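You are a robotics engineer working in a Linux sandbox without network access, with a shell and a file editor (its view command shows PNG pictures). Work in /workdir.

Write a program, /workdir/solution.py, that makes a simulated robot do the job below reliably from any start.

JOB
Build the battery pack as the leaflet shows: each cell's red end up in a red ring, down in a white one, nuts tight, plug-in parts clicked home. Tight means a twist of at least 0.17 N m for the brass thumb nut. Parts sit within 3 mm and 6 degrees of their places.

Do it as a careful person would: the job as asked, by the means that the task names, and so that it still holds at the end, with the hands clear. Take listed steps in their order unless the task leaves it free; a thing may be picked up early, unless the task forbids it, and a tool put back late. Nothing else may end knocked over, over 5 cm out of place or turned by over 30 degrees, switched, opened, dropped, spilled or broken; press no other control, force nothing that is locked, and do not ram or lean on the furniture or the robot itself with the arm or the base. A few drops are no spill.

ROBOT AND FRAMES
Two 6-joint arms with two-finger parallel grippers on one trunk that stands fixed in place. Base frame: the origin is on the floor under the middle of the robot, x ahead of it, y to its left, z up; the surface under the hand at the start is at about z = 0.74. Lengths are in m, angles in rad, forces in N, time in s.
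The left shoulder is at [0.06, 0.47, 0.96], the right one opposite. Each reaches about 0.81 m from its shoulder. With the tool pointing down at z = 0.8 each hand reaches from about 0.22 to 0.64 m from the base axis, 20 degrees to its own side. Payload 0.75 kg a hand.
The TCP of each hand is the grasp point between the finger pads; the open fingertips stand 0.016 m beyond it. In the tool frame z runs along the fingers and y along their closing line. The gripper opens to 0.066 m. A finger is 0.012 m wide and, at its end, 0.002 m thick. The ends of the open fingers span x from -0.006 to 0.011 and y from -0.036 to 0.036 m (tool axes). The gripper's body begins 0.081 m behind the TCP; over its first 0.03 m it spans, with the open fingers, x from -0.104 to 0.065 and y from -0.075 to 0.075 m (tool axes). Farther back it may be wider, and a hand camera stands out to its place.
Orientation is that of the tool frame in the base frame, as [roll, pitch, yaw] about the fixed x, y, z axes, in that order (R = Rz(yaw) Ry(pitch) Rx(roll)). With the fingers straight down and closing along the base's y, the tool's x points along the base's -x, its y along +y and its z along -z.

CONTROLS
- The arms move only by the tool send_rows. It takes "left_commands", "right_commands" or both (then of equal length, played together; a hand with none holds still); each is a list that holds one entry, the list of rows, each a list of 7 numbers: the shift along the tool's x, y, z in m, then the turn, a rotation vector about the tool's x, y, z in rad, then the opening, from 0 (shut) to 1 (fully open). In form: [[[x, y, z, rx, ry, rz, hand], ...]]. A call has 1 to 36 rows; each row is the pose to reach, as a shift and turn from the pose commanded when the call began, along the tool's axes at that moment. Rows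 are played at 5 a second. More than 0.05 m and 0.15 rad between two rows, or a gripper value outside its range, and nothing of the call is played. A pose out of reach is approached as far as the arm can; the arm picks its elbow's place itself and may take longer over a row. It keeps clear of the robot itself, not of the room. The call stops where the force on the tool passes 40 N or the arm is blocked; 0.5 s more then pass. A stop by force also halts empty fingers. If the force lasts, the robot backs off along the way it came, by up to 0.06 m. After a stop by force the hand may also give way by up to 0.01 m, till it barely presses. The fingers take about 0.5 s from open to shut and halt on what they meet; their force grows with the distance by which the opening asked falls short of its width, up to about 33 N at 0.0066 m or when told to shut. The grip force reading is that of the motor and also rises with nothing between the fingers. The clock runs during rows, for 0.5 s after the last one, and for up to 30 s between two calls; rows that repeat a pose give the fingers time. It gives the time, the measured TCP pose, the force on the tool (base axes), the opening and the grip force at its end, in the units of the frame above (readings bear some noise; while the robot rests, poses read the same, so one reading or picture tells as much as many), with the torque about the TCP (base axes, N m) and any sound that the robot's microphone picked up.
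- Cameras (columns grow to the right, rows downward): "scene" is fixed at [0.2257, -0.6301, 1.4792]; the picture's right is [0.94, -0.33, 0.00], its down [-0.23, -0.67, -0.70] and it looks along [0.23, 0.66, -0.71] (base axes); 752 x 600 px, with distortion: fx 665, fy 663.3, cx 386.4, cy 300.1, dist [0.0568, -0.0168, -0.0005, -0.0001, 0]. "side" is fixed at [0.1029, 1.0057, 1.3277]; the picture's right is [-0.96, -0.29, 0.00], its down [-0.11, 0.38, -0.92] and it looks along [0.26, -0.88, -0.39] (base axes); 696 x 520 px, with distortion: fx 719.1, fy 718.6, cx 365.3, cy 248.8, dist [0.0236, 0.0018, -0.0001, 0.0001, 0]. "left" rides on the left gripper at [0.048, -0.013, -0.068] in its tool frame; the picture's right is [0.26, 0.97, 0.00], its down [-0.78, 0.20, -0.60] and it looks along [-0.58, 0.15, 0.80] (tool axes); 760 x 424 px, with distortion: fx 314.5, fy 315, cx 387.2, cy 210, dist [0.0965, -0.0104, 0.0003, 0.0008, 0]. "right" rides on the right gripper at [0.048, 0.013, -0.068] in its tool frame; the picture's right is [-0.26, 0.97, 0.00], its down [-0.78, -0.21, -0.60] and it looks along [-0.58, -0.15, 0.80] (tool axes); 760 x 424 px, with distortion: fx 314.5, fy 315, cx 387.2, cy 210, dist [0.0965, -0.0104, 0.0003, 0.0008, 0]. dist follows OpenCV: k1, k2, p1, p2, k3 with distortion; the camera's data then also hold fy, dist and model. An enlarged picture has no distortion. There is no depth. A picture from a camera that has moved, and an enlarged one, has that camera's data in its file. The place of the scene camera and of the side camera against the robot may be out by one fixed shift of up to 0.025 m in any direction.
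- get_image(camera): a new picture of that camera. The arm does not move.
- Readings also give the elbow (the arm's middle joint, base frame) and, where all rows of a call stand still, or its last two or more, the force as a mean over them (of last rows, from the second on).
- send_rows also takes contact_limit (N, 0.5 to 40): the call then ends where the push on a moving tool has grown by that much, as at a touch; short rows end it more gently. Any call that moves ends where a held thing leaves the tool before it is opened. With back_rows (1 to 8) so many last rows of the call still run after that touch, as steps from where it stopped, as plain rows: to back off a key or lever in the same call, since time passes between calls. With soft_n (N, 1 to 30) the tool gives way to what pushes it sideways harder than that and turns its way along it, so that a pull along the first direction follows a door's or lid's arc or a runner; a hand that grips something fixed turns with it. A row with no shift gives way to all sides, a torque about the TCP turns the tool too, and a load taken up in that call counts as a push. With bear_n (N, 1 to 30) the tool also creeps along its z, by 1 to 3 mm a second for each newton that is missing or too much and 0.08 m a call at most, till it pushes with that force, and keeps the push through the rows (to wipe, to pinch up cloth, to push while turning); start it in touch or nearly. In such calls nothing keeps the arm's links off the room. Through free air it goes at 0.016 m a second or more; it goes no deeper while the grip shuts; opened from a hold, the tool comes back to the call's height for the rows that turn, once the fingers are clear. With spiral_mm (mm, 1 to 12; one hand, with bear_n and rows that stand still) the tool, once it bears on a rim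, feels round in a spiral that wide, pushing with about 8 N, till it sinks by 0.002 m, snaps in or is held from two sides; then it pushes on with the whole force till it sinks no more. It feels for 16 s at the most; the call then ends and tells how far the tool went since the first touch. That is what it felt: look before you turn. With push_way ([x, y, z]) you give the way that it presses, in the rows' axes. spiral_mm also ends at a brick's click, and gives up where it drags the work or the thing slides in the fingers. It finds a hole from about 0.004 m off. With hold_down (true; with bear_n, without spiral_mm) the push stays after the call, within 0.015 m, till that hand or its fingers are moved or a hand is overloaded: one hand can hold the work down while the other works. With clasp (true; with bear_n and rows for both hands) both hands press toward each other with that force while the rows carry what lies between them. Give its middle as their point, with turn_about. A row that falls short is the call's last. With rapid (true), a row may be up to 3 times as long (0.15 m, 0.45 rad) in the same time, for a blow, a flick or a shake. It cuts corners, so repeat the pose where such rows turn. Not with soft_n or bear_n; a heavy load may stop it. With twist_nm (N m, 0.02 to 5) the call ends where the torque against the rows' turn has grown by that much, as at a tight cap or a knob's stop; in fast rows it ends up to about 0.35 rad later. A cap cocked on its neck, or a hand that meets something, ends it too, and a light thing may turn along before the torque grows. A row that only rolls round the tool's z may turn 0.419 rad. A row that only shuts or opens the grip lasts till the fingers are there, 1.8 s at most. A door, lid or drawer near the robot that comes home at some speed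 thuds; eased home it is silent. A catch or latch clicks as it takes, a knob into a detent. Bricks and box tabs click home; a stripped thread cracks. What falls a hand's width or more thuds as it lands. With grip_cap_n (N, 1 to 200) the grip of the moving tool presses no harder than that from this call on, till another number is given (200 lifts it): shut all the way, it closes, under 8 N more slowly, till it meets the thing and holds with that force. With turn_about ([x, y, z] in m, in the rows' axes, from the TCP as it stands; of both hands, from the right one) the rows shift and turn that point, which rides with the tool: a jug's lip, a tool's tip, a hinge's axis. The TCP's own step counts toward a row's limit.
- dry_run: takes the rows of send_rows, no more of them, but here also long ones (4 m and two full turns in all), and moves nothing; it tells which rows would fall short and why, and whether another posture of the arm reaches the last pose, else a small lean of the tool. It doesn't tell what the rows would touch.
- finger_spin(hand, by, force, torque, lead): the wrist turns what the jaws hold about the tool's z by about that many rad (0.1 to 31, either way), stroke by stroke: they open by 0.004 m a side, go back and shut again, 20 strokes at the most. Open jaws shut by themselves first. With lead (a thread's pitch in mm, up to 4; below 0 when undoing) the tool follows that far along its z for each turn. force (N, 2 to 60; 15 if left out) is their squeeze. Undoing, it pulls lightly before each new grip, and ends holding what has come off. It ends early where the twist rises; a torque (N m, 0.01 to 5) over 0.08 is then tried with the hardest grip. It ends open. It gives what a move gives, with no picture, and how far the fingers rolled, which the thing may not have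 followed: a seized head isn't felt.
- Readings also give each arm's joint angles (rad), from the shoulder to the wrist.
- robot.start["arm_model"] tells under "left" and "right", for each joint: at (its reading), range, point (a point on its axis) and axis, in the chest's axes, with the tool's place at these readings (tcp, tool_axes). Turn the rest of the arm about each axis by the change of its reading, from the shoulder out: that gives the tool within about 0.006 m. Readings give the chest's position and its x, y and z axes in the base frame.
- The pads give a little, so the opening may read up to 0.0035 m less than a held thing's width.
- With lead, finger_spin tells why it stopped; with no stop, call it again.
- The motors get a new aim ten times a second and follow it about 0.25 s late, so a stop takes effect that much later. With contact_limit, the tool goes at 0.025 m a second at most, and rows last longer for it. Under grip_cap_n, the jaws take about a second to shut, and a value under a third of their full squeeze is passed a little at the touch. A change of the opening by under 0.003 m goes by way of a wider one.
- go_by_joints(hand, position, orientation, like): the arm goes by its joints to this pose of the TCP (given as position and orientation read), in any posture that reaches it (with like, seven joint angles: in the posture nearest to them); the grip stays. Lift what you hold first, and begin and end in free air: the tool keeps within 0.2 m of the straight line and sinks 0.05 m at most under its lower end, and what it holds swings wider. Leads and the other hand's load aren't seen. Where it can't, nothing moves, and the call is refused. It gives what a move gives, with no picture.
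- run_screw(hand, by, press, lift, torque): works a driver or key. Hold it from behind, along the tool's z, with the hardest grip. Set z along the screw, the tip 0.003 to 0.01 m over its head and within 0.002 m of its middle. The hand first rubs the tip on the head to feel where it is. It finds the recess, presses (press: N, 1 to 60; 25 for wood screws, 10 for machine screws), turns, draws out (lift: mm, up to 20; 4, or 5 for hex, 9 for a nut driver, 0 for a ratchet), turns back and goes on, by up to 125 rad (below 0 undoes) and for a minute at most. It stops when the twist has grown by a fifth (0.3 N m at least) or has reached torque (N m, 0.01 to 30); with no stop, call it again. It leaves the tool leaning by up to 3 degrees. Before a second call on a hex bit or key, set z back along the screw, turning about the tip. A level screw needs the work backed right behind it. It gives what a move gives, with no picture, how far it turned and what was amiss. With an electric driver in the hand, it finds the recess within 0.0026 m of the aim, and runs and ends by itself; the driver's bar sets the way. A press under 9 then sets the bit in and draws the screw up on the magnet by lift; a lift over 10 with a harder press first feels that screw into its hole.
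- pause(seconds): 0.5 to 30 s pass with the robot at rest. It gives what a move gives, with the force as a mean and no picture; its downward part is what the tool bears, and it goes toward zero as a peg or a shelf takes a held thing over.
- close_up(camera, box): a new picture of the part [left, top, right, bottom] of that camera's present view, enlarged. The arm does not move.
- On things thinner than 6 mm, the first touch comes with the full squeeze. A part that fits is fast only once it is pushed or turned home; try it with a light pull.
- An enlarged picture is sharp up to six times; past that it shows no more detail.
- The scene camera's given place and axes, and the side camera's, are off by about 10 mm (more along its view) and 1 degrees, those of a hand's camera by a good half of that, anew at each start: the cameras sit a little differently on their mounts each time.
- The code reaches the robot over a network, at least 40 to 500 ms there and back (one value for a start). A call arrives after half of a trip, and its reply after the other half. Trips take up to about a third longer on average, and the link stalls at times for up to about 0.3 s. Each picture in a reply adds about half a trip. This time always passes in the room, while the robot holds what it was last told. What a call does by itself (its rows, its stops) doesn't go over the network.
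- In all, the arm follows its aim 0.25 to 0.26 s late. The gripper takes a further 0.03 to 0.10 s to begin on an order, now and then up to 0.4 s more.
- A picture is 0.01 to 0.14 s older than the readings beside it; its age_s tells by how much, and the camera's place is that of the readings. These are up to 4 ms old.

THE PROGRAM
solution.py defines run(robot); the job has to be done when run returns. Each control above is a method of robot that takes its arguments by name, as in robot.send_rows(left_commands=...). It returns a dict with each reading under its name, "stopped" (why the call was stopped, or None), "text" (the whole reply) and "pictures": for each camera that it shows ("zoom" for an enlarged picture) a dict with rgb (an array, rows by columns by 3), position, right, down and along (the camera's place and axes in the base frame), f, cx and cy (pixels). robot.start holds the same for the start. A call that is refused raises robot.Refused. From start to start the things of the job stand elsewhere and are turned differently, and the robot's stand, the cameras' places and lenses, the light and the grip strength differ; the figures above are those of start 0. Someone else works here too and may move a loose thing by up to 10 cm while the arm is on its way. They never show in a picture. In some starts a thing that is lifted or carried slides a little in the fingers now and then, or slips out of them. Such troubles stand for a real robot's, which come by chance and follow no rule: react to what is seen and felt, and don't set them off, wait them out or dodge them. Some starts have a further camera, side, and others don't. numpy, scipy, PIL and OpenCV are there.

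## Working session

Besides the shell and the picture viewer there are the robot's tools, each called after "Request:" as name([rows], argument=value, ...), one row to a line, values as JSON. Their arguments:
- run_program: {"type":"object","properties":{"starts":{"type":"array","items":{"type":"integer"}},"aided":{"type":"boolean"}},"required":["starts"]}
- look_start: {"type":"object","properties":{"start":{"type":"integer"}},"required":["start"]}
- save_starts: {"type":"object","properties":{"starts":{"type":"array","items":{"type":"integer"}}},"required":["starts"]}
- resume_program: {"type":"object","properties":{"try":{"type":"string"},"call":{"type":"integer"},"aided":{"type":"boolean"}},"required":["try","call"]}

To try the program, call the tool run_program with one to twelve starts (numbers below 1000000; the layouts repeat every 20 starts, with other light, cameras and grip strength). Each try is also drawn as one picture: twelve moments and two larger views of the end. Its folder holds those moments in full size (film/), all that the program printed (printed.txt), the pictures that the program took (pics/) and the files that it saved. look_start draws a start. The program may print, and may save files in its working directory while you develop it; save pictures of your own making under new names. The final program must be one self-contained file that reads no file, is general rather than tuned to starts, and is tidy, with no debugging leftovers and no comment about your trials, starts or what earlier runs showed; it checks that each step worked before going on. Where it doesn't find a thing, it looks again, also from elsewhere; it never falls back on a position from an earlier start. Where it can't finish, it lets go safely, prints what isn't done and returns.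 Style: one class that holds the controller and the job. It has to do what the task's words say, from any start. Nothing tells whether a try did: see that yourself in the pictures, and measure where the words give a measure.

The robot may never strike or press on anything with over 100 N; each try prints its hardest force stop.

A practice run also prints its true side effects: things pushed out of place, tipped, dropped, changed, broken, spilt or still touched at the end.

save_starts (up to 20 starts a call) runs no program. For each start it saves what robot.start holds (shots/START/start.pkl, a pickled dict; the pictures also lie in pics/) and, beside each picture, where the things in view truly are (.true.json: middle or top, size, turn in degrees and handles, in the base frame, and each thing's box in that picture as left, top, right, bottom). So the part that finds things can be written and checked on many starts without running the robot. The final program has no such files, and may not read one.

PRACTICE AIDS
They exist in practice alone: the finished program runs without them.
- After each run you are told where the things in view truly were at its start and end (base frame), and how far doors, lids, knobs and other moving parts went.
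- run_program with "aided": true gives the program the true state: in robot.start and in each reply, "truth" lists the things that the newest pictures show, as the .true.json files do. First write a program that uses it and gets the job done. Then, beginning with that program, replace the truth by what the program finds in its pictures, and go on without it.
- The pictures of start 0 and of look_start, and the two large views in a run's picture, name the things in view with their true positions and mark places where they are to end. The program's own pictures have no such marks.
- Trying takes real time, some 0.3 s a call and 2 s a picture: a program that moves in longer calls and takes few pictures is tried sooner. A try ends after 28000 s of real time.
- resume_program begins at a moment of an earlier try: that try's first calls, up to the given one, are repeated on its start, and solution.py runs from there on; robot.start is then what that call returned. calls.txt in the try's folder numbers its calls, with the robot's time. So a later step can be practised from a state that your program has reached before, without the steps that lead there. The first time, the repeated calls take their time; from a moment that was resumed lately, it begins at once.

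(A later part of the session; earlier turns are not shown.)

View /workdir/v/m.png

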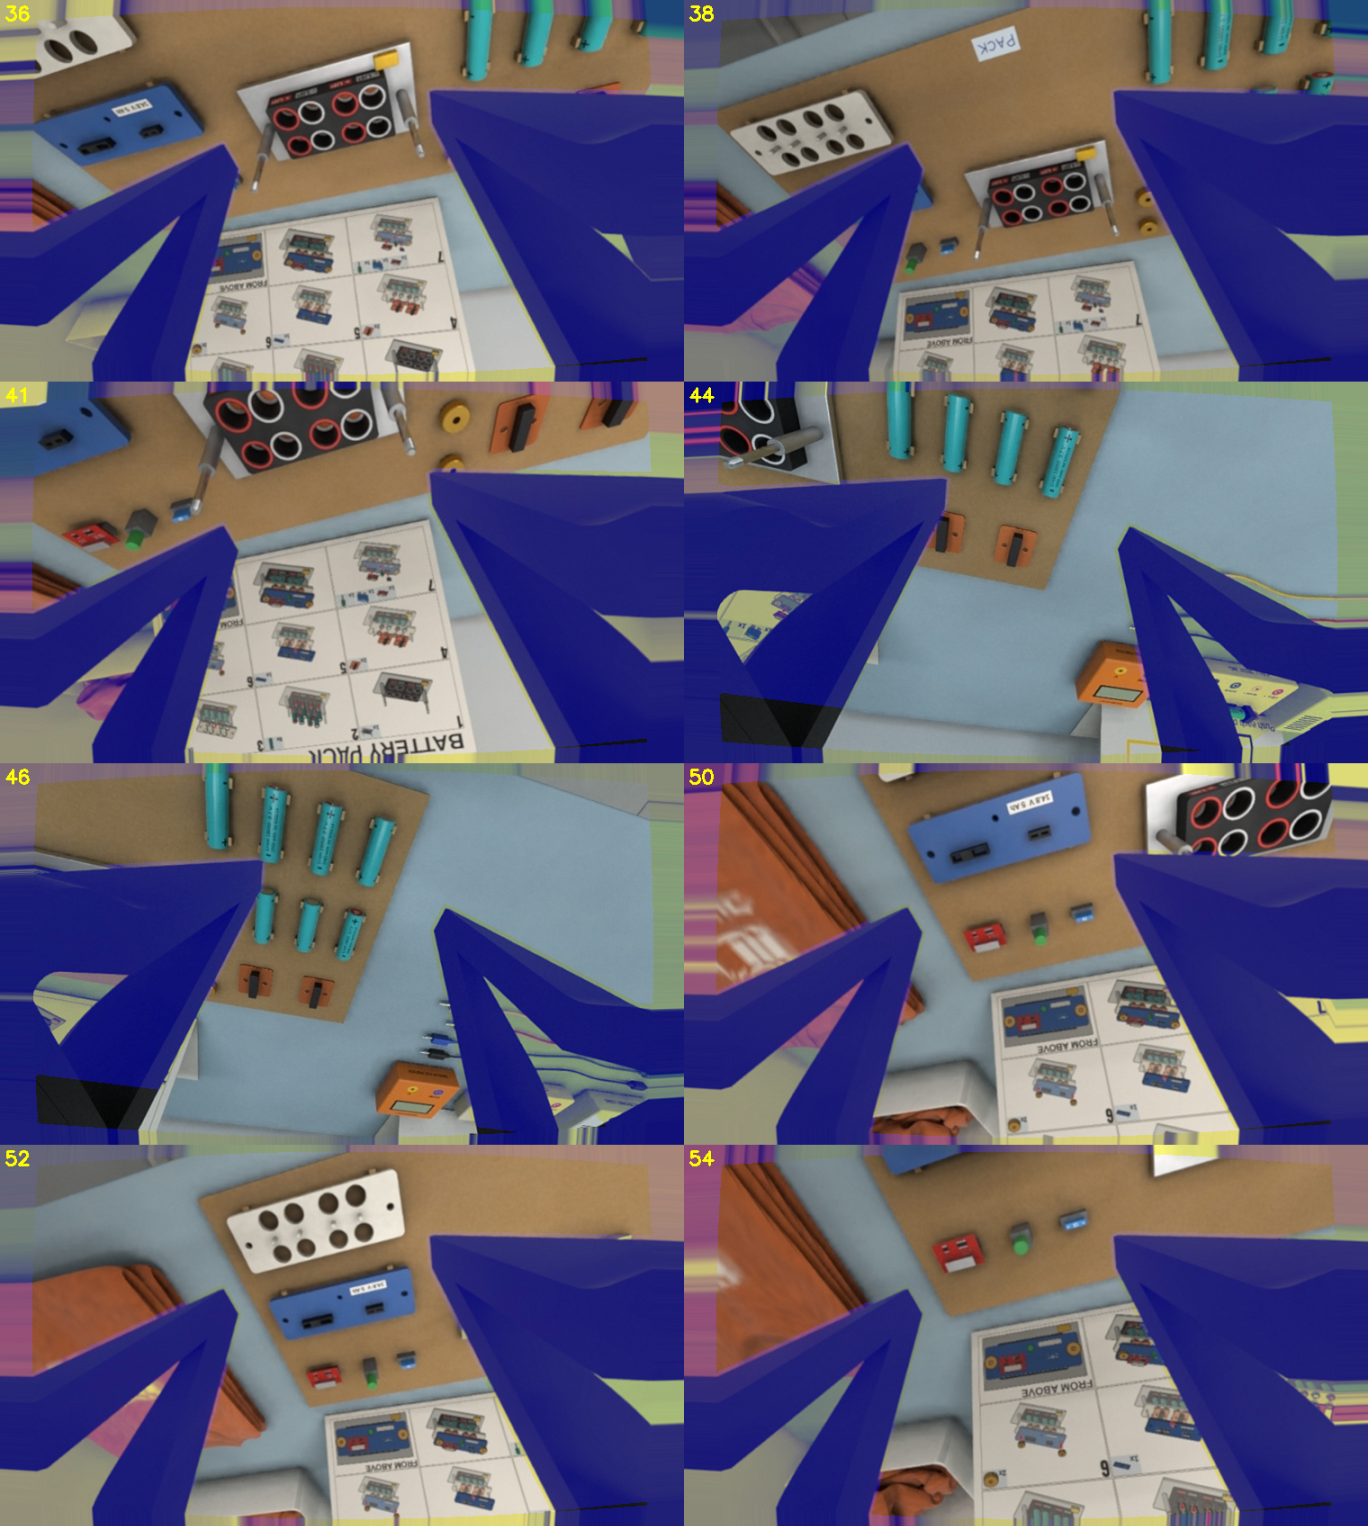

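```bash
cd /workdir && wc -l src/*.py tools/*.py && cat src/p1*.py src/p2*.py
```

```text
   88 src/p1_geom.py
  123 src/p2_models.py
  241 src/p3_vision.py
   92 src/p4_arm.py
  149 src/p5_find.py
  330 src/p6_control.py
   31 tools/bp.py
   26 tools/cal1.py
   30 tools/cal2.py
   27 tools/dev.py
   46 tools/devrun.py
   75 tools/dimfit.py
   76 tools/fing.py
   43 tools/fit1.py
   79 tools/fit2.py
   10 tools/fr.py
   37 tools/lib.py
   14 tools/mont.py
    9 tools/t.py
   11 tools/t2.py
    9 tools/tr.py
 1546 total
from types import SimpleNamespace as Record

import cv2
import numpy as np
from scipy.optimize import least_squares
from scipy.spatial.transform import Rotation

MM = 0.001
DEG = np.pi / 180
EX, EY, EZ = np.eye(3)


# ---------------------------------------------------------------------------- rigid motions

def turn(vector):
    return cv2.Rodrigues(np.array(vector, float))[0]


def turn_vector(matrix):
    return Rotation.from_matrix(matrix[:3, :3]).as_rotvec()


def squared(axes):
    """The rotation nearest to three rounded axes."""
    left, _, right = np.linalg.svd(np.array(axes, float).T)
    return left @ right


def frame(position=(0, 0, 0), axes=None):
    pose = np.eye(4)
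    pose[:3, 3] = position
    if axes is not None:
        pose[:3, :3] = axes
    return pose


def upright(position, yaw):
    return frame(position, turn(yaw * EZ))


def raised(pose, height):
    return frame(height * EZ) @ pose


def inverse(pose):
    return frame(-pose[:3, :3].T @ pose[:3, 3], pose[:3, :3].T)


def place(pose, points):
    return np.asarray(points, float) @ pose[:3, :3].T + pose[:3, 3]


def length(vector):
    return np.linalg.norm(vector, axis=-1)


def unit(vector):
    return vector / np.maximum(length(vector), 1e-12)[..., None]


def bearing(vector):
    return np.arctan2(vector[1], vector[0])


def wrapped(angle):
    return (angle + np.pi) % (2 * np.pi) - np.pi


def motion(step, pivot):
    """The motion that turns by step[3:] about the pivot and shifts by step[:3]."""
    axes = turn(step[3:])
    return frame(pivot - axes @ pivot + step[:3], axes)


def steps(change, pivot):
    """The six numbers from which motion() makes this change."""
    return np.r_[place(change, pivot) - pivot, turn_vector(change)]


def offset(start, end):
    """The shift and the turn, in base axes, that lead from one pose to another."""
    return steps(end @ inverse(start), start[:3, 3])


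def leeway(shifts, turns, axes=np.eye(3)):
    """The covariance of a motion with these deviations (mm, degrees) along and about the axes."""
    scaled = np.kron(np.eye(2), axes) * np.r_[np.ones(3) * shifts * MM, np.ones(3) * turns * DEG]
    return scaled @ scaled.T
# ---------------------------------------------------------------------------- the parts

COLOURS = {
    "mat": (135, 105, 66), "black": (36, 36, 38), "red": (185, 55, 52), "white": (190, 190, 186),
    "alloy": (165, 165, 170), "steel": (140, 138, 135), "yellow": (195, 160, 40), "teal": (55, 165, 170),
    "blue": (45, 80, 155), "sky": (50, 130, 205), "brass": (200, 155, 50), "copper": (200, 112, 58),
    "green": (50, 150, 65), "board": (160, 38, 36), "grey": (88, 90, 96), "tin": (150, 135, 110),
}
OPPONENT = np.array([[1 / 3, 1 / 3, 1 / 3], [1.2, -1.2, 0], [0.5, 0.5, -1]], np.float32)
PAINTS = list(COLOURS)
PAINT_COLOURS = np.array([np.multiply(COLOURS[name], shade) for name in PAINTS for shade in (1, 0.68)]) @ OPPONENT.T


def disc(diameter, x=0, y=0):
    return tuple(MM * np.array([x, y, diameter / 2, diameter / 2, diameter / 2]))


def oblong(long_side, short_side, x=0, y=0, corner=0):
    return tuple(MM * np.array([x, y, long_side / 2, short_side / 2, corner]))


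def rim(shape, spacing):
    """Points along a shape's rim, with its direction at each."""
    x, y, half_x, half_y, corner = shape
    if corner >= max(half_x, half_y):
        angle = np.linspace(0, 2 * np.pi, int(max(12, 2 * np.pi * corner / spacing)), endpoint=False)
        out = np.c_[np.cos(angle), np.sin(angle)]
        return out * corner + (x, y), out[:, ::-1] * (-1, 1)
    points, ways = [], []
    for way, half, aside in (((1, 0), half_x, half_y), ((0, 1), half_y, half_x)):
        number = int(max(2, 2 * (half - corner) / spacing))
        along = ((np.arange(number) + 0.5) / number * 2 - 1) * (half - corner - 0.3 * MM)
        for side in (1, -1):
            points.append(np.outer(along, way) + side * aside * np.array(way[::-1]) + (x, y))
            ways.append(np.tile(way, (number, 1)))
    return np.concatenate(points), np.concatenate(ways)


def solid(paint, shape, bottom, top, holes=(), edges="top bottom walls holes"):
    """An upright prism; edges names those of its edges that are looked for in pictures."""
    return Record(paint=paint, shape=shape, bottom=bottom * MM, top=top * MM, holes=list(holes), edges=edges)


def mark(paint, shape, height, holes=()):
    return solid(paint, shape, height - 0.05, height + 0.05, holes, "top holes")


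def model(spacing, *solids):
    """A part made of prisms, with points on its edges every so many millimetres."""
    points, ways, corners = [np.zeros((0, 3))], [np.zeros((0, 3))], []
    for piece in solids:
        rims = [(piece.shape, getattr(piece, face)) for face in ("top", "bottom") if face in piece.edges]
        rims += [(hole, piece.top) for hole in piece.holes if "holes" in piece.edges]
        for shape, height in rims:
            flat, way = rim(shape, spacing * MM)
            points.append(np.c_[flat, np.full(len(flat), height)])
            ways.append(np.c_[way, np.zeros(len(way))])
        number = int(max(2, (piece.top - piece.bottom) / (spacing * MM))) * ("walls" in piece.edges)
        piece.levels = piece.bottom + (np.arange(number) + 0.5) / max(number, 1) * (piece.top - piece.bottom)
        corners += [(x, y, z) for x, y in rim(piece.shape, 8 * MM)[0] for z in (piece.bottom, piece.top)]
    return Record(solids=solids, points=np.concatenate(points), ways=np.concatenate(ways),
                  corners=np.array(corners), radius=length(corners).max() + 4 * MM)


POCKETS = [(x, y) for x in (-43, -17, 17, 43) for y in (-17, 17)]
STUDS = (-72, 72)
RING_LEVEL = 32


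def holder_model(ring_paints):
    return model(
        2.5, solid("alloy", oblong(171.2, 95.3), 0, 9.3, edges="top bottom"),
        solid("black", oblong(117.7, 65.5, corner=4), 9.3, RING_LEVEL, [disc(19, *pocket) for pocket in POCKETS],
              "top bottom walls"),
        solid("yellow", oblong(22, 11.8, -62, -40, 1), 9.3, 18.1),
        *(mark(paint, disc(25, *pocket), RING_LEVEL, [disc(21, *pocket)]) for paint, pocket in zip(ring_paints, POCKETS)),
        *(solid("steel", disc(12, x), 9.3, 61.5, edges="top walls") for x in STUDS),
        *(solid("steel", disc(5.9, x), 61.5, 105, edges="walls") for x in STUDS))


MODELS = {
    "cell": model(1.5, solid("teal", disc(17.8), -31.7, 31.7),
                  solid("red", disc(14), 31.7, 32, edges="top"), solid("tin", disc(6.5), 32, 32.5, edges="top"),
                  solid("tin", disc(13), -32.3, -31.7, edges="bottom")),
    "grid": model(2.5, solid("white", oblong(164, 59, corner=5), 0.15, 7.85,
                             [disc(19.1, *pocket) for pocket in POCKETS] + [disc(7, x) for x in STUDS]),
                  *(solid("white", disc(5, x), 7.85, 21, edges="top walls") for x, _ in POCKETS[::2])),
    "plate": model(1.5, solid("copper", oblong(44, 52, corner=4), 0, 2.8, [disc(6.1, x) for x in (-13, 13)]),
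                   solid("black", oblong(10.4, 41.3), 2.8, 14.7)),
    "cover": model(2, solid("blue", oblong(164, 59, corner=5), 0.15, 7.85,
                            [disc(6.9, x) for x in STUDS] + [disc(5.2, -0.6, -14.1)]),
                   mark("white", oblong(40.2, 9.1, -33.9, -18), 7.9),
                   solid("black", oblong(37.2, 9.1, 33.3, 8), 7.85, 17),
                   solid("black", oblong(20.6, 7.1, -36, 8), 7.85, 17)),
    "nut": model(1.5, solid("brass", disc(23.6), 3, 12.3, [disc(6.4)]), solid("brass", disc(14), 0, 3, edges="")),
    "board": model(1.2, solid("board", oblong(45, 30), -1.6, 0), solid("alloy", oblong(30, 9.8, 0, 8), 0, 8),
                   solid("black", oblong(11, 5, -7, -8), 0, 1.5, edges="top"),
                   solid("black", oblong(5.5, 4.5, 11, -8), 0, 1.5, edges="top")),
    "fuse": model(1, solid("sky", oblong(18.2, 5), 6.7, 18.6), solid("steel", oblong(14.5, 1), 0, 6.7, edges="")),
    "probe": model(1.2, solid("green", disc(12.8), 26, 43.5), solid("steel", disc(4), 0, 26, edges="walls")),
}

# How high above the mat a part's frame lies in the supply, and what it rests on there (in its own frame).
REST = {"cell": 9.3, "grid": 10, "plate": 0, "cover": 10, "nut": 0, "board": 13.5, "fuse": 4, "probe": 2}
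RAILS = model(3, *(solid("mat", oblong(6, 70, x), -10, 0) for x in (-60, 60)))
STANDS = {"grid": RAILS, "cover": RAILS,
          "board": model(3, solid("grey", oblong(40, 14), -13.5, -5)),
          "fuse": model(3, solid("grey", oblong(25.4, 11.9), -4, 5.9)),
          "probe": model(3, solid("grey", oblong(17.6, 17.6), -2, 24.7))}


def clearance(points, bodies):
    """The least distance from the points to the bodies, below zero where they go in."""
    least = np.inf
    for body in bodies:
        local = place(inverse(body.pose), points[length(points - body.pose[:3, 3]) < body.model.radius + 0.05])
        for piece in body.model.solids if len(local) else ():
            x, y, half_x, half_y, corner = piece.shape
            out = np.abs(local[:, :2] - (x, y)) - (half_x - corner, half_y - corner)
            aside = length(np.maximum(out, 0)) + np.minimum(out.max(1), 0) - corner
            out = np.c_[aside, np.maximum(piece.bottom - local[:, 2], local[:, 2] - piece.top)]
            least = min(least, (length(np.maximum(out, 0)) + np.minimum(out.max(1), 0)).min())
    return least
```

```bash
cd /workdir && cat src/p3*.py src/p4*.py
```

```text
# ---------------------------------------------------------------------------- pictures

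def make_view(picture):
    """A picture without distortion, with its camera's pose and lens."""
    rgb = np.ascontiguousarray(picture["rgb"])
    focal = np.array([picture["f"], picture.get("fy", picture["f"])], float)
    centre = np.array([picture["cx"], picture["cy"]], float) - 0.5
    usable = np.full(rgb.shape[:2], 255, np.uint8)
    if picture.get("dist") is not None:
        lens = np.array([[focal[0], 0, centre[0]], [0, focal[1], centre[1]], [0, 0, 1]])
        maps = cv2.initUndistortRectifyMap(lens, np.array(picture["dist"], float), None, lens,
                                           rgb.shape[1::-1], cv2.CV_32FC1)
        rgb = cv2.remap(rgb, *maps, cv2.INTER_CUBIC, borderMode=cv2.BORDER_REPLICATE)
        usable = cv2.remap(usable, *maps, cv2.INTER_NEAREST)
    colour = cv2.GaussianBlur(rgb.astype(np.float32) @ OPPONENT.T, (0, 0), 0.8)
    return Record(rgb=rgb, colour=colour, usable=usable, focal=focal, centre=centre,
                  pose=frame(picture["position"], squared([picture["right"], picture["down"], picture["along"]])))


def project(view, points):
    local = place(inverse(view.pose), points)
    return local[..., :2] / np.maximum(local[..., 2:], 1e-4) * view.focal + view.centre


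def rays(view, pixels):
    """Directions through the pixels, of unit depth."""
    flat = (np.asarray(pixels, float) - view.centre) / view.focal
    return np.concatenate([flat, np.ones_like(flat[..., :1])], axis=-1) @ view.pose[:3, :3].T


def on_level(view, pixels, height):
    way = rays(view, pixels)
    return view.pose[:3, 3] + way * ((height - view.pose[2, 3]) / way[..., 2:])


def in_sight(view, pixels, margin=2):
    rows, columns = view.usable.shape
    x, y = np.round(np.clip(pixels, -1e4, 1e4)).astype(int).T
    inside = (x >= margin) & (y >= margin) & (x < columns - margin) & (y < rows - margin)
    return inside & (view.usable[y.clip(0, rows - 1), x.clip(0, columns - 1)] > 0)


def sample(image, pixels):
    """Bilinear samples of an image at pixels of shape (rows, columns, 2)."""
    pixels = np.asarray(pixels, np.float32)
    return cv2.remap(image, pixels[..., 0], pixels[..., 1], cv2.INTER_LINEAR, borderMode=cv2.BORDER_REPLICATE)


# ---------------------------------------------------------------------------- what a camera should see

def crossing(shape, origin, ways):
    """Where rays enter and leave the upright prism over a shape."""
    x, y, half_x, half_y, corner = shape
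    start, flat = origin[:2] - (x, y), ways[:, :2]
    if corner >= max(half_x, half_y):
        square, along = np.maximum((flat * flat).sum(1), 1e-18), flat @ start
        root = along * along - square * (start @ start - corner * corner)
        span = np.sqrt(np.maximum(root, 0))
        return np.where(root > 0, (-along - span) / square, np.inf), (-along + span) / square
    flat = np.where(np.abs(flat) < 1e-12, 1e-12, flat)
    low, high = (-start - (half_x, half_y)) / flat, (-start + (half_x, half_y)) / flat
    return np.minimum(low, high).max(1), np.maximum(low, high).min(1)


def cast(view, pixels, bodies):
    """Depth and paint of the nearest surface behind each pixel; the paint is odd for a wall."""
    world_ways = rays(view, pixels)
    depth, paint = np.full(len(pixels), np.inf), np.full(len(pixels), 2 * PAINTS.index("mat"))
    for body in bodies:
        origin = place(inverse(body.pose), view.pose[:3, 3])
        ways = world_ways @ body.pose[:3, :3]
        near = np.flatnonzero(length(np.cross(unit(ways), origin)) < body.model.radius)
        if not len(near):
            continue
        ways = ways[near]
        rise = np.where(np.abs(ways[:, 2]) < 1e-12, 1e-12, ways[:, 2])
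        for piece in body.model.solids:
            low, high = (piece.bottom - origin[2]) / rise, (piece.top - origin[2]) / rise
            face, floor = np.minimum(low, high), np.maximum(low, high)
            enter, leave = crossing(piece.shape, origin, ways)
            enter, leave = np.maximum(enter, face), np.minimum(leave, floor)
            for hole in piece.holes:
                into, out = crossing(hole, origin, ways)
                enter = np.where((into <= enter) & (enter < out), out, enter)
            hit = (enter < leave) & (enter > 0) & (enter < depth[near])
            depth[near[hit]] = enter[hit]
            paint[near[hit]] = 2 * PAINTS.index(piece.paint) + (enter > face + 1e-9)[hit]
    return depth, paint


def contours(model, eye):
    """Points and directions of a model's rims and of its outline as seen from the eye."""
    points, ways = [model.points], [model.ways]
    for piece in model.solids:
        if not len(piece.levels):
            continue
        x, y, half_x, half_y, corner = piece.shape
        hubs = np.array([(1, 1), (1, -1), (-1, 1), (-1, -1)]) * (half_x - corner, half_y - corner) + (x, y)
        middle = np.array([x, y]) - eye[:2]
        reach = length(hubs - eye[:2])
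        spread = np.arcsin(np.minimum(corner / np.maximum(reach, 1e-9), 1))
        heading = np.angle(((hubs - eye[:2]) @ (1, 1j)) * np.conj(middle @ (1, 1j)))
        for side in (1, -1):
            k = np.argmax(side * heading + spread)
            spot = eye[:2] @ (1, 1j) + reach[k] * np.cos(spread[k]) * np.exp(
                1j * (np.angle(middle @ (1, 1j)) + heading[k] + side * spread[k]))
            points.append(np.c_[np.tile([spot.real, spot.imag], (len(piece.levels), 1)), piece.levels])
            ways.append(np.tile(EZ, (len(piece.levels), 1)))
    return np.concatenate(points), np.concatenate(ways)


def expected_edges(view, bodies, others):
    """The edges of the bodies that the view should show, with the change of colour across each."""
    points, ways = [], []
    for body in bodies:
        own_points, own_ways = contours(body.model, place(inverse(body.pose), view.pose[:3, 3]))
        points.append(place(body.pose, own_points))
        ways.append(own_ways @ body.pose[:3, :3].T)
    points, ways = np.concatenate(points), np.concatenate(ways)
    pixels, depth = project(view, points), (points - view.pose[:3, 3]) @ view.pose[:3, 2]
    index = np.flatnonzero(in_sight(view, pixels) & (depth > 0.02))
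    points, pixels, depth = points[index], pixels[index], depth[index]
    normals = unit(project(view, points + 1e-4 * ways[index]) - pixels)[:, ::-1] * (1, -1)
    offsets = np.array([-1.6, -0.25, 0.25, 1.6])
    probes = (pixels + offsets[:, None, None] * normals).reshape(-1, 2)
    hits, paints = (a.reshape(4, -1) for a in cast(view, probes, list(bodies) + list(others)))
    change = PAINT_COLOURS[paints[3]] - PAINT_COLOURS[paints[0]]
    keep = ((paints[0] == paints[1]) & (paints[2] == paints[3]) & (length(change) > 20)
            & (hits[1:3].max(0) > depth - 1.5 * MM) & (hits[1:3].min(0) > depth - 4 * MM))
    return Record(points=points[keep], pixels=pixels[keep], normals=normals[keep], change=change[keep],
                  index=index[keep])


def find_edges(view, edges, reach):
    """How far along its normal each expected edge lies in the picture, and how plain it is."""
    offsets = np.arange(-reach - 2, reach + 2.1, 0.5)
    line = edges.pixels[:, None] + offsets[:, None] * edges.normals[:, None]
    aside = edges.normals[:, None, ::-1] * (1, -1)
    profile = sum(sample(view.colour, line + k * aside) for k in (-1.2, 0, 1.2)) / 3
    slope = profile[:, 4:] - profile[:, :-4]
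    offsets, size = offsets[2:-2], length(edges.change)
    along = np.einsum("nsc,nc->ns", slope, edges.change / size[:, None])
    across = np.sqrt(np.maximum((slope * slope).sum(2) - along * along, 0))
    score = along - 0.5 * across
    peak = np.zeros(score.shape, bool)
    peak[:, 1:-1] = (along[:, 1:-1] >= along[:, :-2]) & (along[:, 1:-1] > along[:, 2:])
    merit = np.minimum(score, 0.5 * size[:, None]) * np.exp(-0.5 * (offsets / reach) ** 2) * peak
    best, row = merit[:, 1:-1].argmax(1) + 1, np.arange(len(size))
    before, at, after = (along[row, best + k] for k in (-1, 0, 1))
    shift = offsets[best] + 0.25 * (before - after) / np.minimum(before - 2 * at + after, -1e-6)
    plain = np.clip((score[row, best] - 3 - 0.04 * size) / (5 + 0.08 * size), 0, 1) * peak[row, best]
    return np.where(plain > 0, shift, 0), plain * in_sight(view, edges.pixels + shift[:, None] * edges.normals)


def pixel_rates(view, points, normals, pivot):
    """How fast the points move along the normals in the picture for each number of a motion."""
    local = place(inverse(view.pose), points)
    scaled = normals * view.focal / local[:, 2:]
    rate = np.c_[scaled, -(scaled * local[:, :2]).sum(1) / local[:, 2]] @ view.pose[:3, :3].T
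    return np.c_[rate, np.cross(points - pivot, rate)]


def shifted(bodies, change):
    return [Record(model=body.model, pose=change @ body.pose) for body in bodies]


def slope_field(view, shrink, reach):
    """The colour's slopes across and down a shrunken picture, padded for shifts up to reach."""
    small = cv2.resize(view.colour, None, fx=1 / shrink, fy=1 / shrink, interpolation=cv2.INTER_AREA)
    slopes = np.dstack([cv2.Sobel(small, -1, 1, 0), cv2.Sobel(small, -1, 0, 1)]) / 4
    return np.pad(slopes, [(reach + 2, reach + 2)] * 2 + [(0, 0)])


def best_shift(view, edges, reach, slopes, shrink):
    """The shift of the picture, up to reach pixels, that lays most expected edges on real ones."""
    size = length(edges.change)[:, None]
    way = edges.change / size / (10 + 0.2 * size)
    weights = np.c_[way * edges.normals[:, :1], way * edges.normals[:, 1:]].astype(np.float32)
    corners = np.round((edges.pixels + 0.5) / shrink - 0.5).astype(int) + 1
    every, width = max(1, len(weights) // 250), 2 * reach + 1
    votes = np.zeros((width, width), np.float32)
    for (x, y), weight in zip(corners[::every], weights[::every]):
        votes += np.clip(slopes[y:y + width, x:x + width] @ weight, -0.3, 1)
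    y, x = np.unravel_index(votes.argmax(), votes.shape)
    return np.array([x - reach, y - reach]) * shrink, votes.max() / (len(weights[::every]) + 10)


def search(view, bodies, others, pivot, doubt):
    """A rough motion that brings the bodies onto their picture, from up to doubt (m, rad) away."""
    eye = view.pose[:3, 3]
    scale = view.focal[0] / max((pivot - eye) @ view.pose[:3, 2], 0.03)
    shrink = int(np.clip(round(0.9 * MM * scale), 2, 6))
    reach = int(np.clip(doubt[0] * scale / shrink, 3, 45))
    slopes = slope_field(view, shrink, reach)
    radius = max(length(body.pose[:3, 3] - pivot) + body.model.radius for body in bodies)
    turns = int(min(doubt[1] * radius / (3 * MM) + 0.5, 4))
    depths = int(min(doubt[0] * radius / length(pivot - eye) / (3 * MM) + 0.5, 2))
    best, change = (-np.inf, None), np.eye(4)
    for angle in np.arange(-turns, turns + 1) * doubt[1] / (turns + 0.5):
        for depth in np.arange(-depths, depths + 1) * doubt[0] / (depths + 0.5):
            trial = motion(np.r_[depth * unit(pivot - eye), angle * EZ], pivot)
            edges = expected_edges(view, shifted(bodies, trial), others)
            if len(edges.points) >= 12:
                shift, score = best_shift(view, edges, reach, slopes, shrink)
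                if score > best[0]:
                    middle = edges.pixels.mean(0)
                    before, after = unit(rays(view, [middle, middle + shift]))
                    way = (after - before) * length(edges.points.mean(0) - eye)
                    best, change = (score, None), frame(way) @ trial
    return change


def align(view, bodies, others, pivot, spread, doubt=None):
    """Fit the bodies, as one rigid group, to a picture.

    spread is the covariance of the motion (about the pivot) that is thought possible. The result holds
    the motion, its covariance, the information that the picture alone gives and the share of edges met."""
    change = np.eye(4) if doubt is None else search(view, bodies, others, pivot, doubt)
    belief = np.linalg.inv(spread)
    scale = view.focal[0] / max((pivot - view.pose[:3, 3]) @ view.pose[:3, 2], 0.03)
    wide = float(np.clip(2.5 * MM * scale, 4, 16))
    result = Record(change=change, spread=spread, information=np.zeros((6, 6)), share=0.0, count=0)
    for reach in (wide, 0.7 * wide, 0.5 * wide, max(2.5, 0.25 * wide), 2.5):
        edges = expected_edges(view, shifted(bodies, change), others)
        if len(edges.points) < 12:
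            return Record(change=change, spread=spread, information=np.zeros((6, 6)), share=0.0, count=0)
        shift, plain = find_edges(view, edges, round(reach))
        centre = place(change, pivot)
        rates, so_far = pixel_rates(view, edges.points, edges.normals, centre), steps(change, pivot)
        trust = 1 / (0.25 * (1 + plain.sum() / 25))
        weights, step = plain, np.zeros(6)
        for _ in range(6):
            weights = plain / (1 + ((rates @ step - shift) / (0.3 * reach)) ** 2) ** 2 if step.any() else \
                plain / (1 + (shift / reach) ** 2)
            information = trust * rates.T @ (rates * weights[:, None])
            step = np.linalg.solve(information + belief, trust * rates.T @ (weights * shift) - belief @ so_far)
        change = motion(step, centre) @ change
        met = plain * (np.abs(rates @ step - shift) < max(1.0, 0.3 * MM * scale))
        result = Record(change=change, spread=np.linalg.inv(information + belief), information=information,
                        share=met.mean(), count=met.sum())
    return result
# ---------------------------------------------------------------------------- arms and hands
# An arm's six angles are the waist's bearing, the dips of shoulder and elbow, the forearm's roll, the
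# wrist's dip and its roll. A hand's frame has the tool's axes and lies midway between the fingertips.

FLANGE = np.array([[0, 0, 1], [0, 1, 0], [-1, 0, 0]], float)
TIPS = frame(MM * np.array([3, 0, 16]))
SPAN = 66 * MM
ERROR_SIZES = np.r_[DEG * np.array([2, 2, 2, 3, 3, 5]), [8 * MM] * 3, [1.5 * DEG] * 3, [2 * MM] * 3, [0.6 * DEG] * 3]


def pointing(position, yaw, tilt):
    """A hand that points down, leans towards the bearing yaw and closes across that bearing."""
    return frame(position, turn(yaw * EZ) @ turn((np.pi - tilt) * EY))


def make_chain(description, chest):
    """An arm's shoulder, link lengths and joint limits, from the robot's description of it."""
    at, limits, points, axes = (np.array(description[key], float)[[0, 1, 3, 4, 5, 6]]
                                for key in ("at", "range", "point", "axis"))
    tool = frame(description["tcp"], squared(description["tool_axes"]))
    chain = Record(shoulder=place(chest, points[1]), limits=None,
                   links=length(np.diff([points[1], points[2], points[4], tool[:3, 3]], axis=0)))
    angles = joint_angles(chain, chest @ tool)
    signs = np.sign([axis @ turn_vector(forward(chain, angles + nudge) @ inverse(forward(chain, angles)))
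                     for axis, nudge in zip(axes @ chest[:3, :3].T, 0.01 * np.eye(6))])
    chain.limits = np.sort(angles + signs * (limits.T - at), axis=0)
    return chain


def forward(chain, angles):
    upper = turn(angles[0] * EZ) @ turn(angles[1] * EY)
    fore = upper @ turn(angles[2] * EY)
    hand = fore @ turn(angles[3] * EX) @ turn(angles[4] * EY) @ turn(angles[5] * EX)
    return frame(chain.shoulder + chain.links @ [upper[:, 0], fore[:, 0], hand[:, 0]], hand @ FLANGE)


def joint_angles(chain, tool):
    """The angles, elbow up, that bring the tool to this pose or as near as the stretched arm gets."""
    upper, fore, hand = chain.links
    wrist = tool[:3, 3] - hand * tool[:3, 2] - chain.shoulder
    bend = np.arccos(np.clip((wrist @ wrist - upper ** 2 - fore ** 2) / (2 * upper * fore), -1, 1))
    dip = np.arctan2(-wrist[2], length(wrist[:2])) - np.arctan2(fore * np.sin(bend), upper + fore * np.cos(bend))
    rest = (turn(bearing(wrist) * EZ) @ turn((dip + bend) * EY)).T @ tool[:3, :3] @ FLANGE.T
    return np.array([bearing(wrist), dip, bend, np.arctan2(rest[1, 0], -rest[2, 0]),
                     np.arccos(np.clip(rest[0, 0], -1, 1)), np.arctan2(rest[0, 1], rest[0, 2])])


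def ease(chain, angles):
    """How far (rad) the angles keep from the joints' limits, a stretched elbow and a straight wrist."""
    return min((angles - chain.limits[0]).min(), (chain.limits[1] - angles).min(),
               angles[2] - 0.3, angles[4] - 0.35, 1.9 - abs(angles[3]))


def error_frames(chain, errors):
    """The displacements of an arm's foot and of its hand that are part of its eighteen errors."""
    return motion(errors[6:12], chain.shoulder), motion(errors[12:], np.zeros(3)) @ TIPS


def hand_pose(chain, errors, angles):
    foot, hand = error_frames(chain, errors)
    return foot @ forward(chain, angles + errors[:6]) @ hand


def hand_angles(chain, errors, pose):
    foot, hand = error_frames(chain, errors)
    return joint_angles(chain, inverse(foot) @ pose @ inverse(hand)) - errors[:6]


def box_points(low, high, spacing):
    """Points on the faces of a box."""
    grid = np.stack(np.meshgrid(*(np.linspace(a, b, 2 + int((b - a) / spacing)) for a, b in zip(low, high))), -1)
    grid = grid.reshape(-1, 3)
    return grid[((grid == low) | (grid == high)).any(1)]


# One finger in mm, with y counted outwards from its pad.
FINGER = np.concatenate([box_points((-5 + 0.362 * z, -0.1 * z, z), (5 - 0.2 * z, 2.2 - 0.44 * z, z), 3 - 0.15 * z)
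                         for z in (0, -2, -4, -7, -10, -14, -18, -23, -30, -38, -48, -60)])
KNUCKLE = np.array([(15.9 + 10.5 * np.cos(angle), y, -69.6 + 10.5 * np.sin(angle))
                    for angle in np.arange(12) * np.pi / 6 for y in (6, 29.5)])
FINGER_EDGES = (((4.96, 0.07, 0), (-4.96, 0.07, 0), (0, 0, -16), 6),
                ((-4.96, 0.07, 0), (-23.06, 5.1, -50), (0, 3, -16), 20),
                ((4.96, 2.2, 0), (10.96, 15.4, -30), (0, 0, -16), 14))
PALM = MM * np.r_[box_points((-107, -75, -127), (62, 75, -97), 20), box_points((25, -30, -97), (62, 30, -78), 15)]


def on_finger(points, side, width):
    return (MM * np.array(points, float) + width / 2 * EY) * (1, side, 1)


def hand_points(width):
    return np.concatenate([PALM] + [on_finger(points, side, width) for points in (FINGER, KNUCKLE) for side in (1, -1)])
```

```bash
cd /workdir && cat src/p5*.py
```

```text
# ---------------------------------------------------------------------------- finding things

def finger_edges(view, pose, width, sides=(1, -1)):
    """The fingers' outlines as a view should show them, for a hand at this pose."""
    points, ways, insides = [], [], []
    for side in sides:
        for *corners, number in FINGER_EDGES:
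            start, end, inside = place(pose, on_finger(corners, side, width))
            points.append(start + np.outer(np.arange(1, number + 1) / (number + 1), end - start))
            ways.append(np.tile(unit(end - start), (number, 1)))
            insides.append(np.tile(inside, (number, 1)))
    points, ways, insides = (np.concatenate(listed) for listed in (points, ways, insides))
    pixels = project(view, points)
    normals = unit(project(view, points + 1e-4 * ways) - pixels)[:, ::-1] * (1, -1)
    normals *= np.sign(((pixels - project(view, insides)) * normals).sum(1))[:, None]
    keep = in_sight(view, pixels)
    return Record(points=points[keep], pixels=pixels[keep], normals=normals[keep],
                  change=np.tile([90.0, 10, 10], (keep.sum(), 1)))


def fit_fingers(view, width):
    """Where a view posed in the hand's frame shows the hand, and the share of the fingers' edges met."""
    slopes, rates, shifts, tips = slope_field(view, 2, 30), [], [], np.zeros(3)
    for side in (1, -1):
        edges = finger_edges(view, np.eye(4), width, [side])
        near = edges.points[:, 2] > -21 * MM
        edges = Record(**{key: value[near] for key, value in vars(edges).items()})
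        for way, shift in zip(np.eye(2), best_shift(view, edges, 30, slopes, 2)[0]):
            rates.append(pixel_rates(view, edges.points, np.tile(way, (near.sum(), 1)), tips)[:, :3])
            shifts.append(np.full(near.sum(), shift))
    pose = frame(np.linalg.lstsq(np.concatenate(rates), np.concatenate(shifts), rcond=None)[0])
    belief = np.linalg.inv(leeway(6, 0.4))
    for reach in (16, 12, 8, 6, 4, 3, 2, 2):
        edges = finger_edges(view, pose, width)
        shift, plain = find_edges(view, edges, reach)
        rates, weights = pixel_rates(view, edges.points, edges.normals, pose[:3, 3]), plain
        for _ in range(6):
            step = np.linalg.solve(rates.T @ (rates * weights[:, None]) + belief,
                                   rates.T @ (weights * shift) - belief @ steps(pose, tips))
            weights = plain / (1 + (3 * (rates @ step - shift) / reach) ** 2)
        pose = motion(step, pose[:3, 3]) @ pose
    return pose, (weights > 0.4).mean()


def hide_fingers(view, pose, width):
    """Mark as unusable what the fingers of a hand at this pose cover."""
    margin = max(1, int(view.focal[0] / 60))
    for points in (FINGER, KNUCKLE):
        for side in (1, -1):
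            pixels = project(view, place(pose, on_finger(points, side, width)))
            outline = cv2.convexHull(np.clip(pixels, -3e4, 3e4).astype(np.int32))
            cv2.fillConvexPoly(view.usable, outline, 0)
            cv2.polylines(view.usable, [outline], True, 0, margin)


def colours_at(view, points):
    """The colours that the view shows at those of the points that it covers."""
    pixels = project(view, points)
    pixels = pixels[in_sight(view, pixels)]
    return sample(view.rgb, pixels[None])[0].astype(float) if len(pixels) else np.zeros((0, 3))


def circle(diameter, x, y, z):
    flat = rim(disc(diameter, x, y), 1.5 * MM)[0]
    return np.c_[flat, np.full(len(flat), z * MM)]


def redness(colours):
    return (colours[:, 0] - colours[:, 1]) / np.maximum(colours[:, 0] + colours[:, 1], 1)


def from_above(view, height):
    """The view redrawn at a pixel a millimetre on a level, its usable part and the place of its corner."""
    size = 700
    corner = on_level(view, view.centre * (1, 0.6), height) - size / 2 * MM * (EX + EY)
    points = corner + MM * np.dstack([*np.meshgrid(np.arange(size), np.arange(size)), np.zeros((size, size))])
    pixels = project(view, points)
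    usable = in_sight(view, pixels.reshape(-1, 2)).reshape(size, size)
    return sample(view.rgb, np.clip(pixels, -1e4, 1e4)), usable & (length(points - view.pose[:3, 3]) < 0.6), corner


def holder_guess(view, level):
    """The pose, but for a half turn, at which the view is most like the holder's eight rings."""
    rgb, usable, corner = from_above(view, level + RING_LEVEL * MM)
    light, radius = np.log(rgb[..., 0].astype(np.float32) + 10), np.hypot(*np.mgrid[-17:18, -17:18])
    inner, ring, outer = (cv2.filter2D(light, -1, band / band.sum()) for band in
                          (np.float32((radius >= low) & (radius < high)) for low, high in ((5, 9), (10.3, 12.7), (13.7, 16))))
    rings = cv2.dilate(np.clip(np.minimum(ring - inner, ring - outer), 0, 0.4) * usable, np.ones((3, 3)))
    rings, best = np.pad(rings, 50), (0, None)
    for yaw in np.arange(0, 180, 3) * DEG:
        corners = np.round(50 + np.array(POCKETS) @ turn(yaw * EZ)[:2, :2].T).astype(int)
        votes = sum(rings[y:y + len(light), x:x + len(light)] for x, y in corners)
        y, x = np.unravel_index(votes.argmax(), votes.shape)
        if votes.max() > best[0]:
            best = votes.max(), upright(corner + MM * np.array([x, y, -RING_LEVEL]), yaw)
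    return best[1]


def read_holder(view, pose):
    """The holder as the view shows it at this pose: turned as its yellow plug tells, with its rings' colours."""
    def yellowness(trial):
        colours = colours_at(view, place(trial, circle(6, -62, -40, 18)))
        return np.median((colours[:, 1] - colours[:, 2]) / (colours[:, 1] + colours[:, 2] + 1)) if len(colours) else 0

    pose = max(pose, pose @ upright(0, np.pi), key=yellowness)
    rings = [colours_at(view, place(pose, circle(23, *pocket, RING_LEVEL))) for pocket in POCKETS]
    if yellowness(pose) < 0.25 or min(len(colours) for colours in rings) < 15:
        return None
    paints = ["red" if np.median(redness(colours)) > 0.22 else "white" for colours in rings]
    return Record(kind="holder", pose=pose, paints=paints, model=holder_model(paints))


# What gives a part away: hues (degrees), least saturation and brightness, the patch's height above the
# mat and its sides (mm).
LOOKS = {
    "cell": ((160, 196), 0.42, 60, 10, (65, 18)),
    "grid": (None, 0, 135, 18, (164, 59)),
    "plate": ((8, 28), 0.6, 90, 3, (52, 44)),
    "cover": ((210, 235), 0.5, 50, 18, (164, 59)),
    "nut": ((36, 58), 0.63, 80, 8, (26, 24)),
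    "board": ((345, 370), 0.55, 60, 13, (45, 30)),
    "fuse": ((197, 220), 0.55, 80, 18, (19, 9)),
    "probe": ((105, 155), 0.4, 50, 38, (20, 13)),
}


def sightings(view, kind, level, mat):
    """Rough poses of the patches that have this kind of part's colour and size and lie on the mat."""
    hues, least_saturation, least_value, height, sides = LOOKS[kind]
    rgb, usable, corner = from_above(view, level + height * MM)
    rgb = cv2.GaussianBlur(rgb, (0, 0), 0.8) * np.float32(np.divide(COLOURS["mat"], mat))
    hue, saturation, value = cv2.split(cv2.cvtColor(rgb, cv2.COLOR_RGB2HSV))
    on_mat = (np.abs(hue - 34) < 9) & (np.abs(saturation - 0.5) < 0.14)
    match = saturation < 0.16 if hues is None else (hue - hues[0]) % 360 < hues[1] - hues[0]
    match = np.uint8(match & (saturation > least_saturation) & (value > least_value) & usable)
    match = cv2.morphologyEx(match, cv2.MORPH_OPEN, np.ones((2, 2)))
    match = cv2.morphologyEx(match, cv2.MORPH_CLOSE, np.ones((7, 7)))
    poses = []
    for outline in cv2.findContours(match, cv2.RETR_EXTERNAL, cv2.CHAIN_APPROX_SIMPLE)[0]:
        middle, size, angle = cv2.minAreaRect(outline)
        if not all(0.65 * side - 2 < seen < 1.25 * side + 9 for seen, side in zip(sorted(size)[::-1], sides)):
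            continue
        around = np.zeros_like(match)
        cv2.polylines(around, [np.int32(cv2.boxPoints((middle, np.add(size, 24), angle)))], True, 1, 5)
        if on_mat[(around > 0) & usable].sum() > 0.3 * usable[around > 0].sum():
            yaw = (angle + 90 * (size[1] > size[0]) + 90 * (kind == "plate")) * DEG
            pose = upright(corner + MM * np.r_[middle, REST[kind] - height], yaw)
            poses.append(pose @ frame(axes=turn(np.pi / 2 * EY)) if kind == "cell" else pose)
    return poses
```

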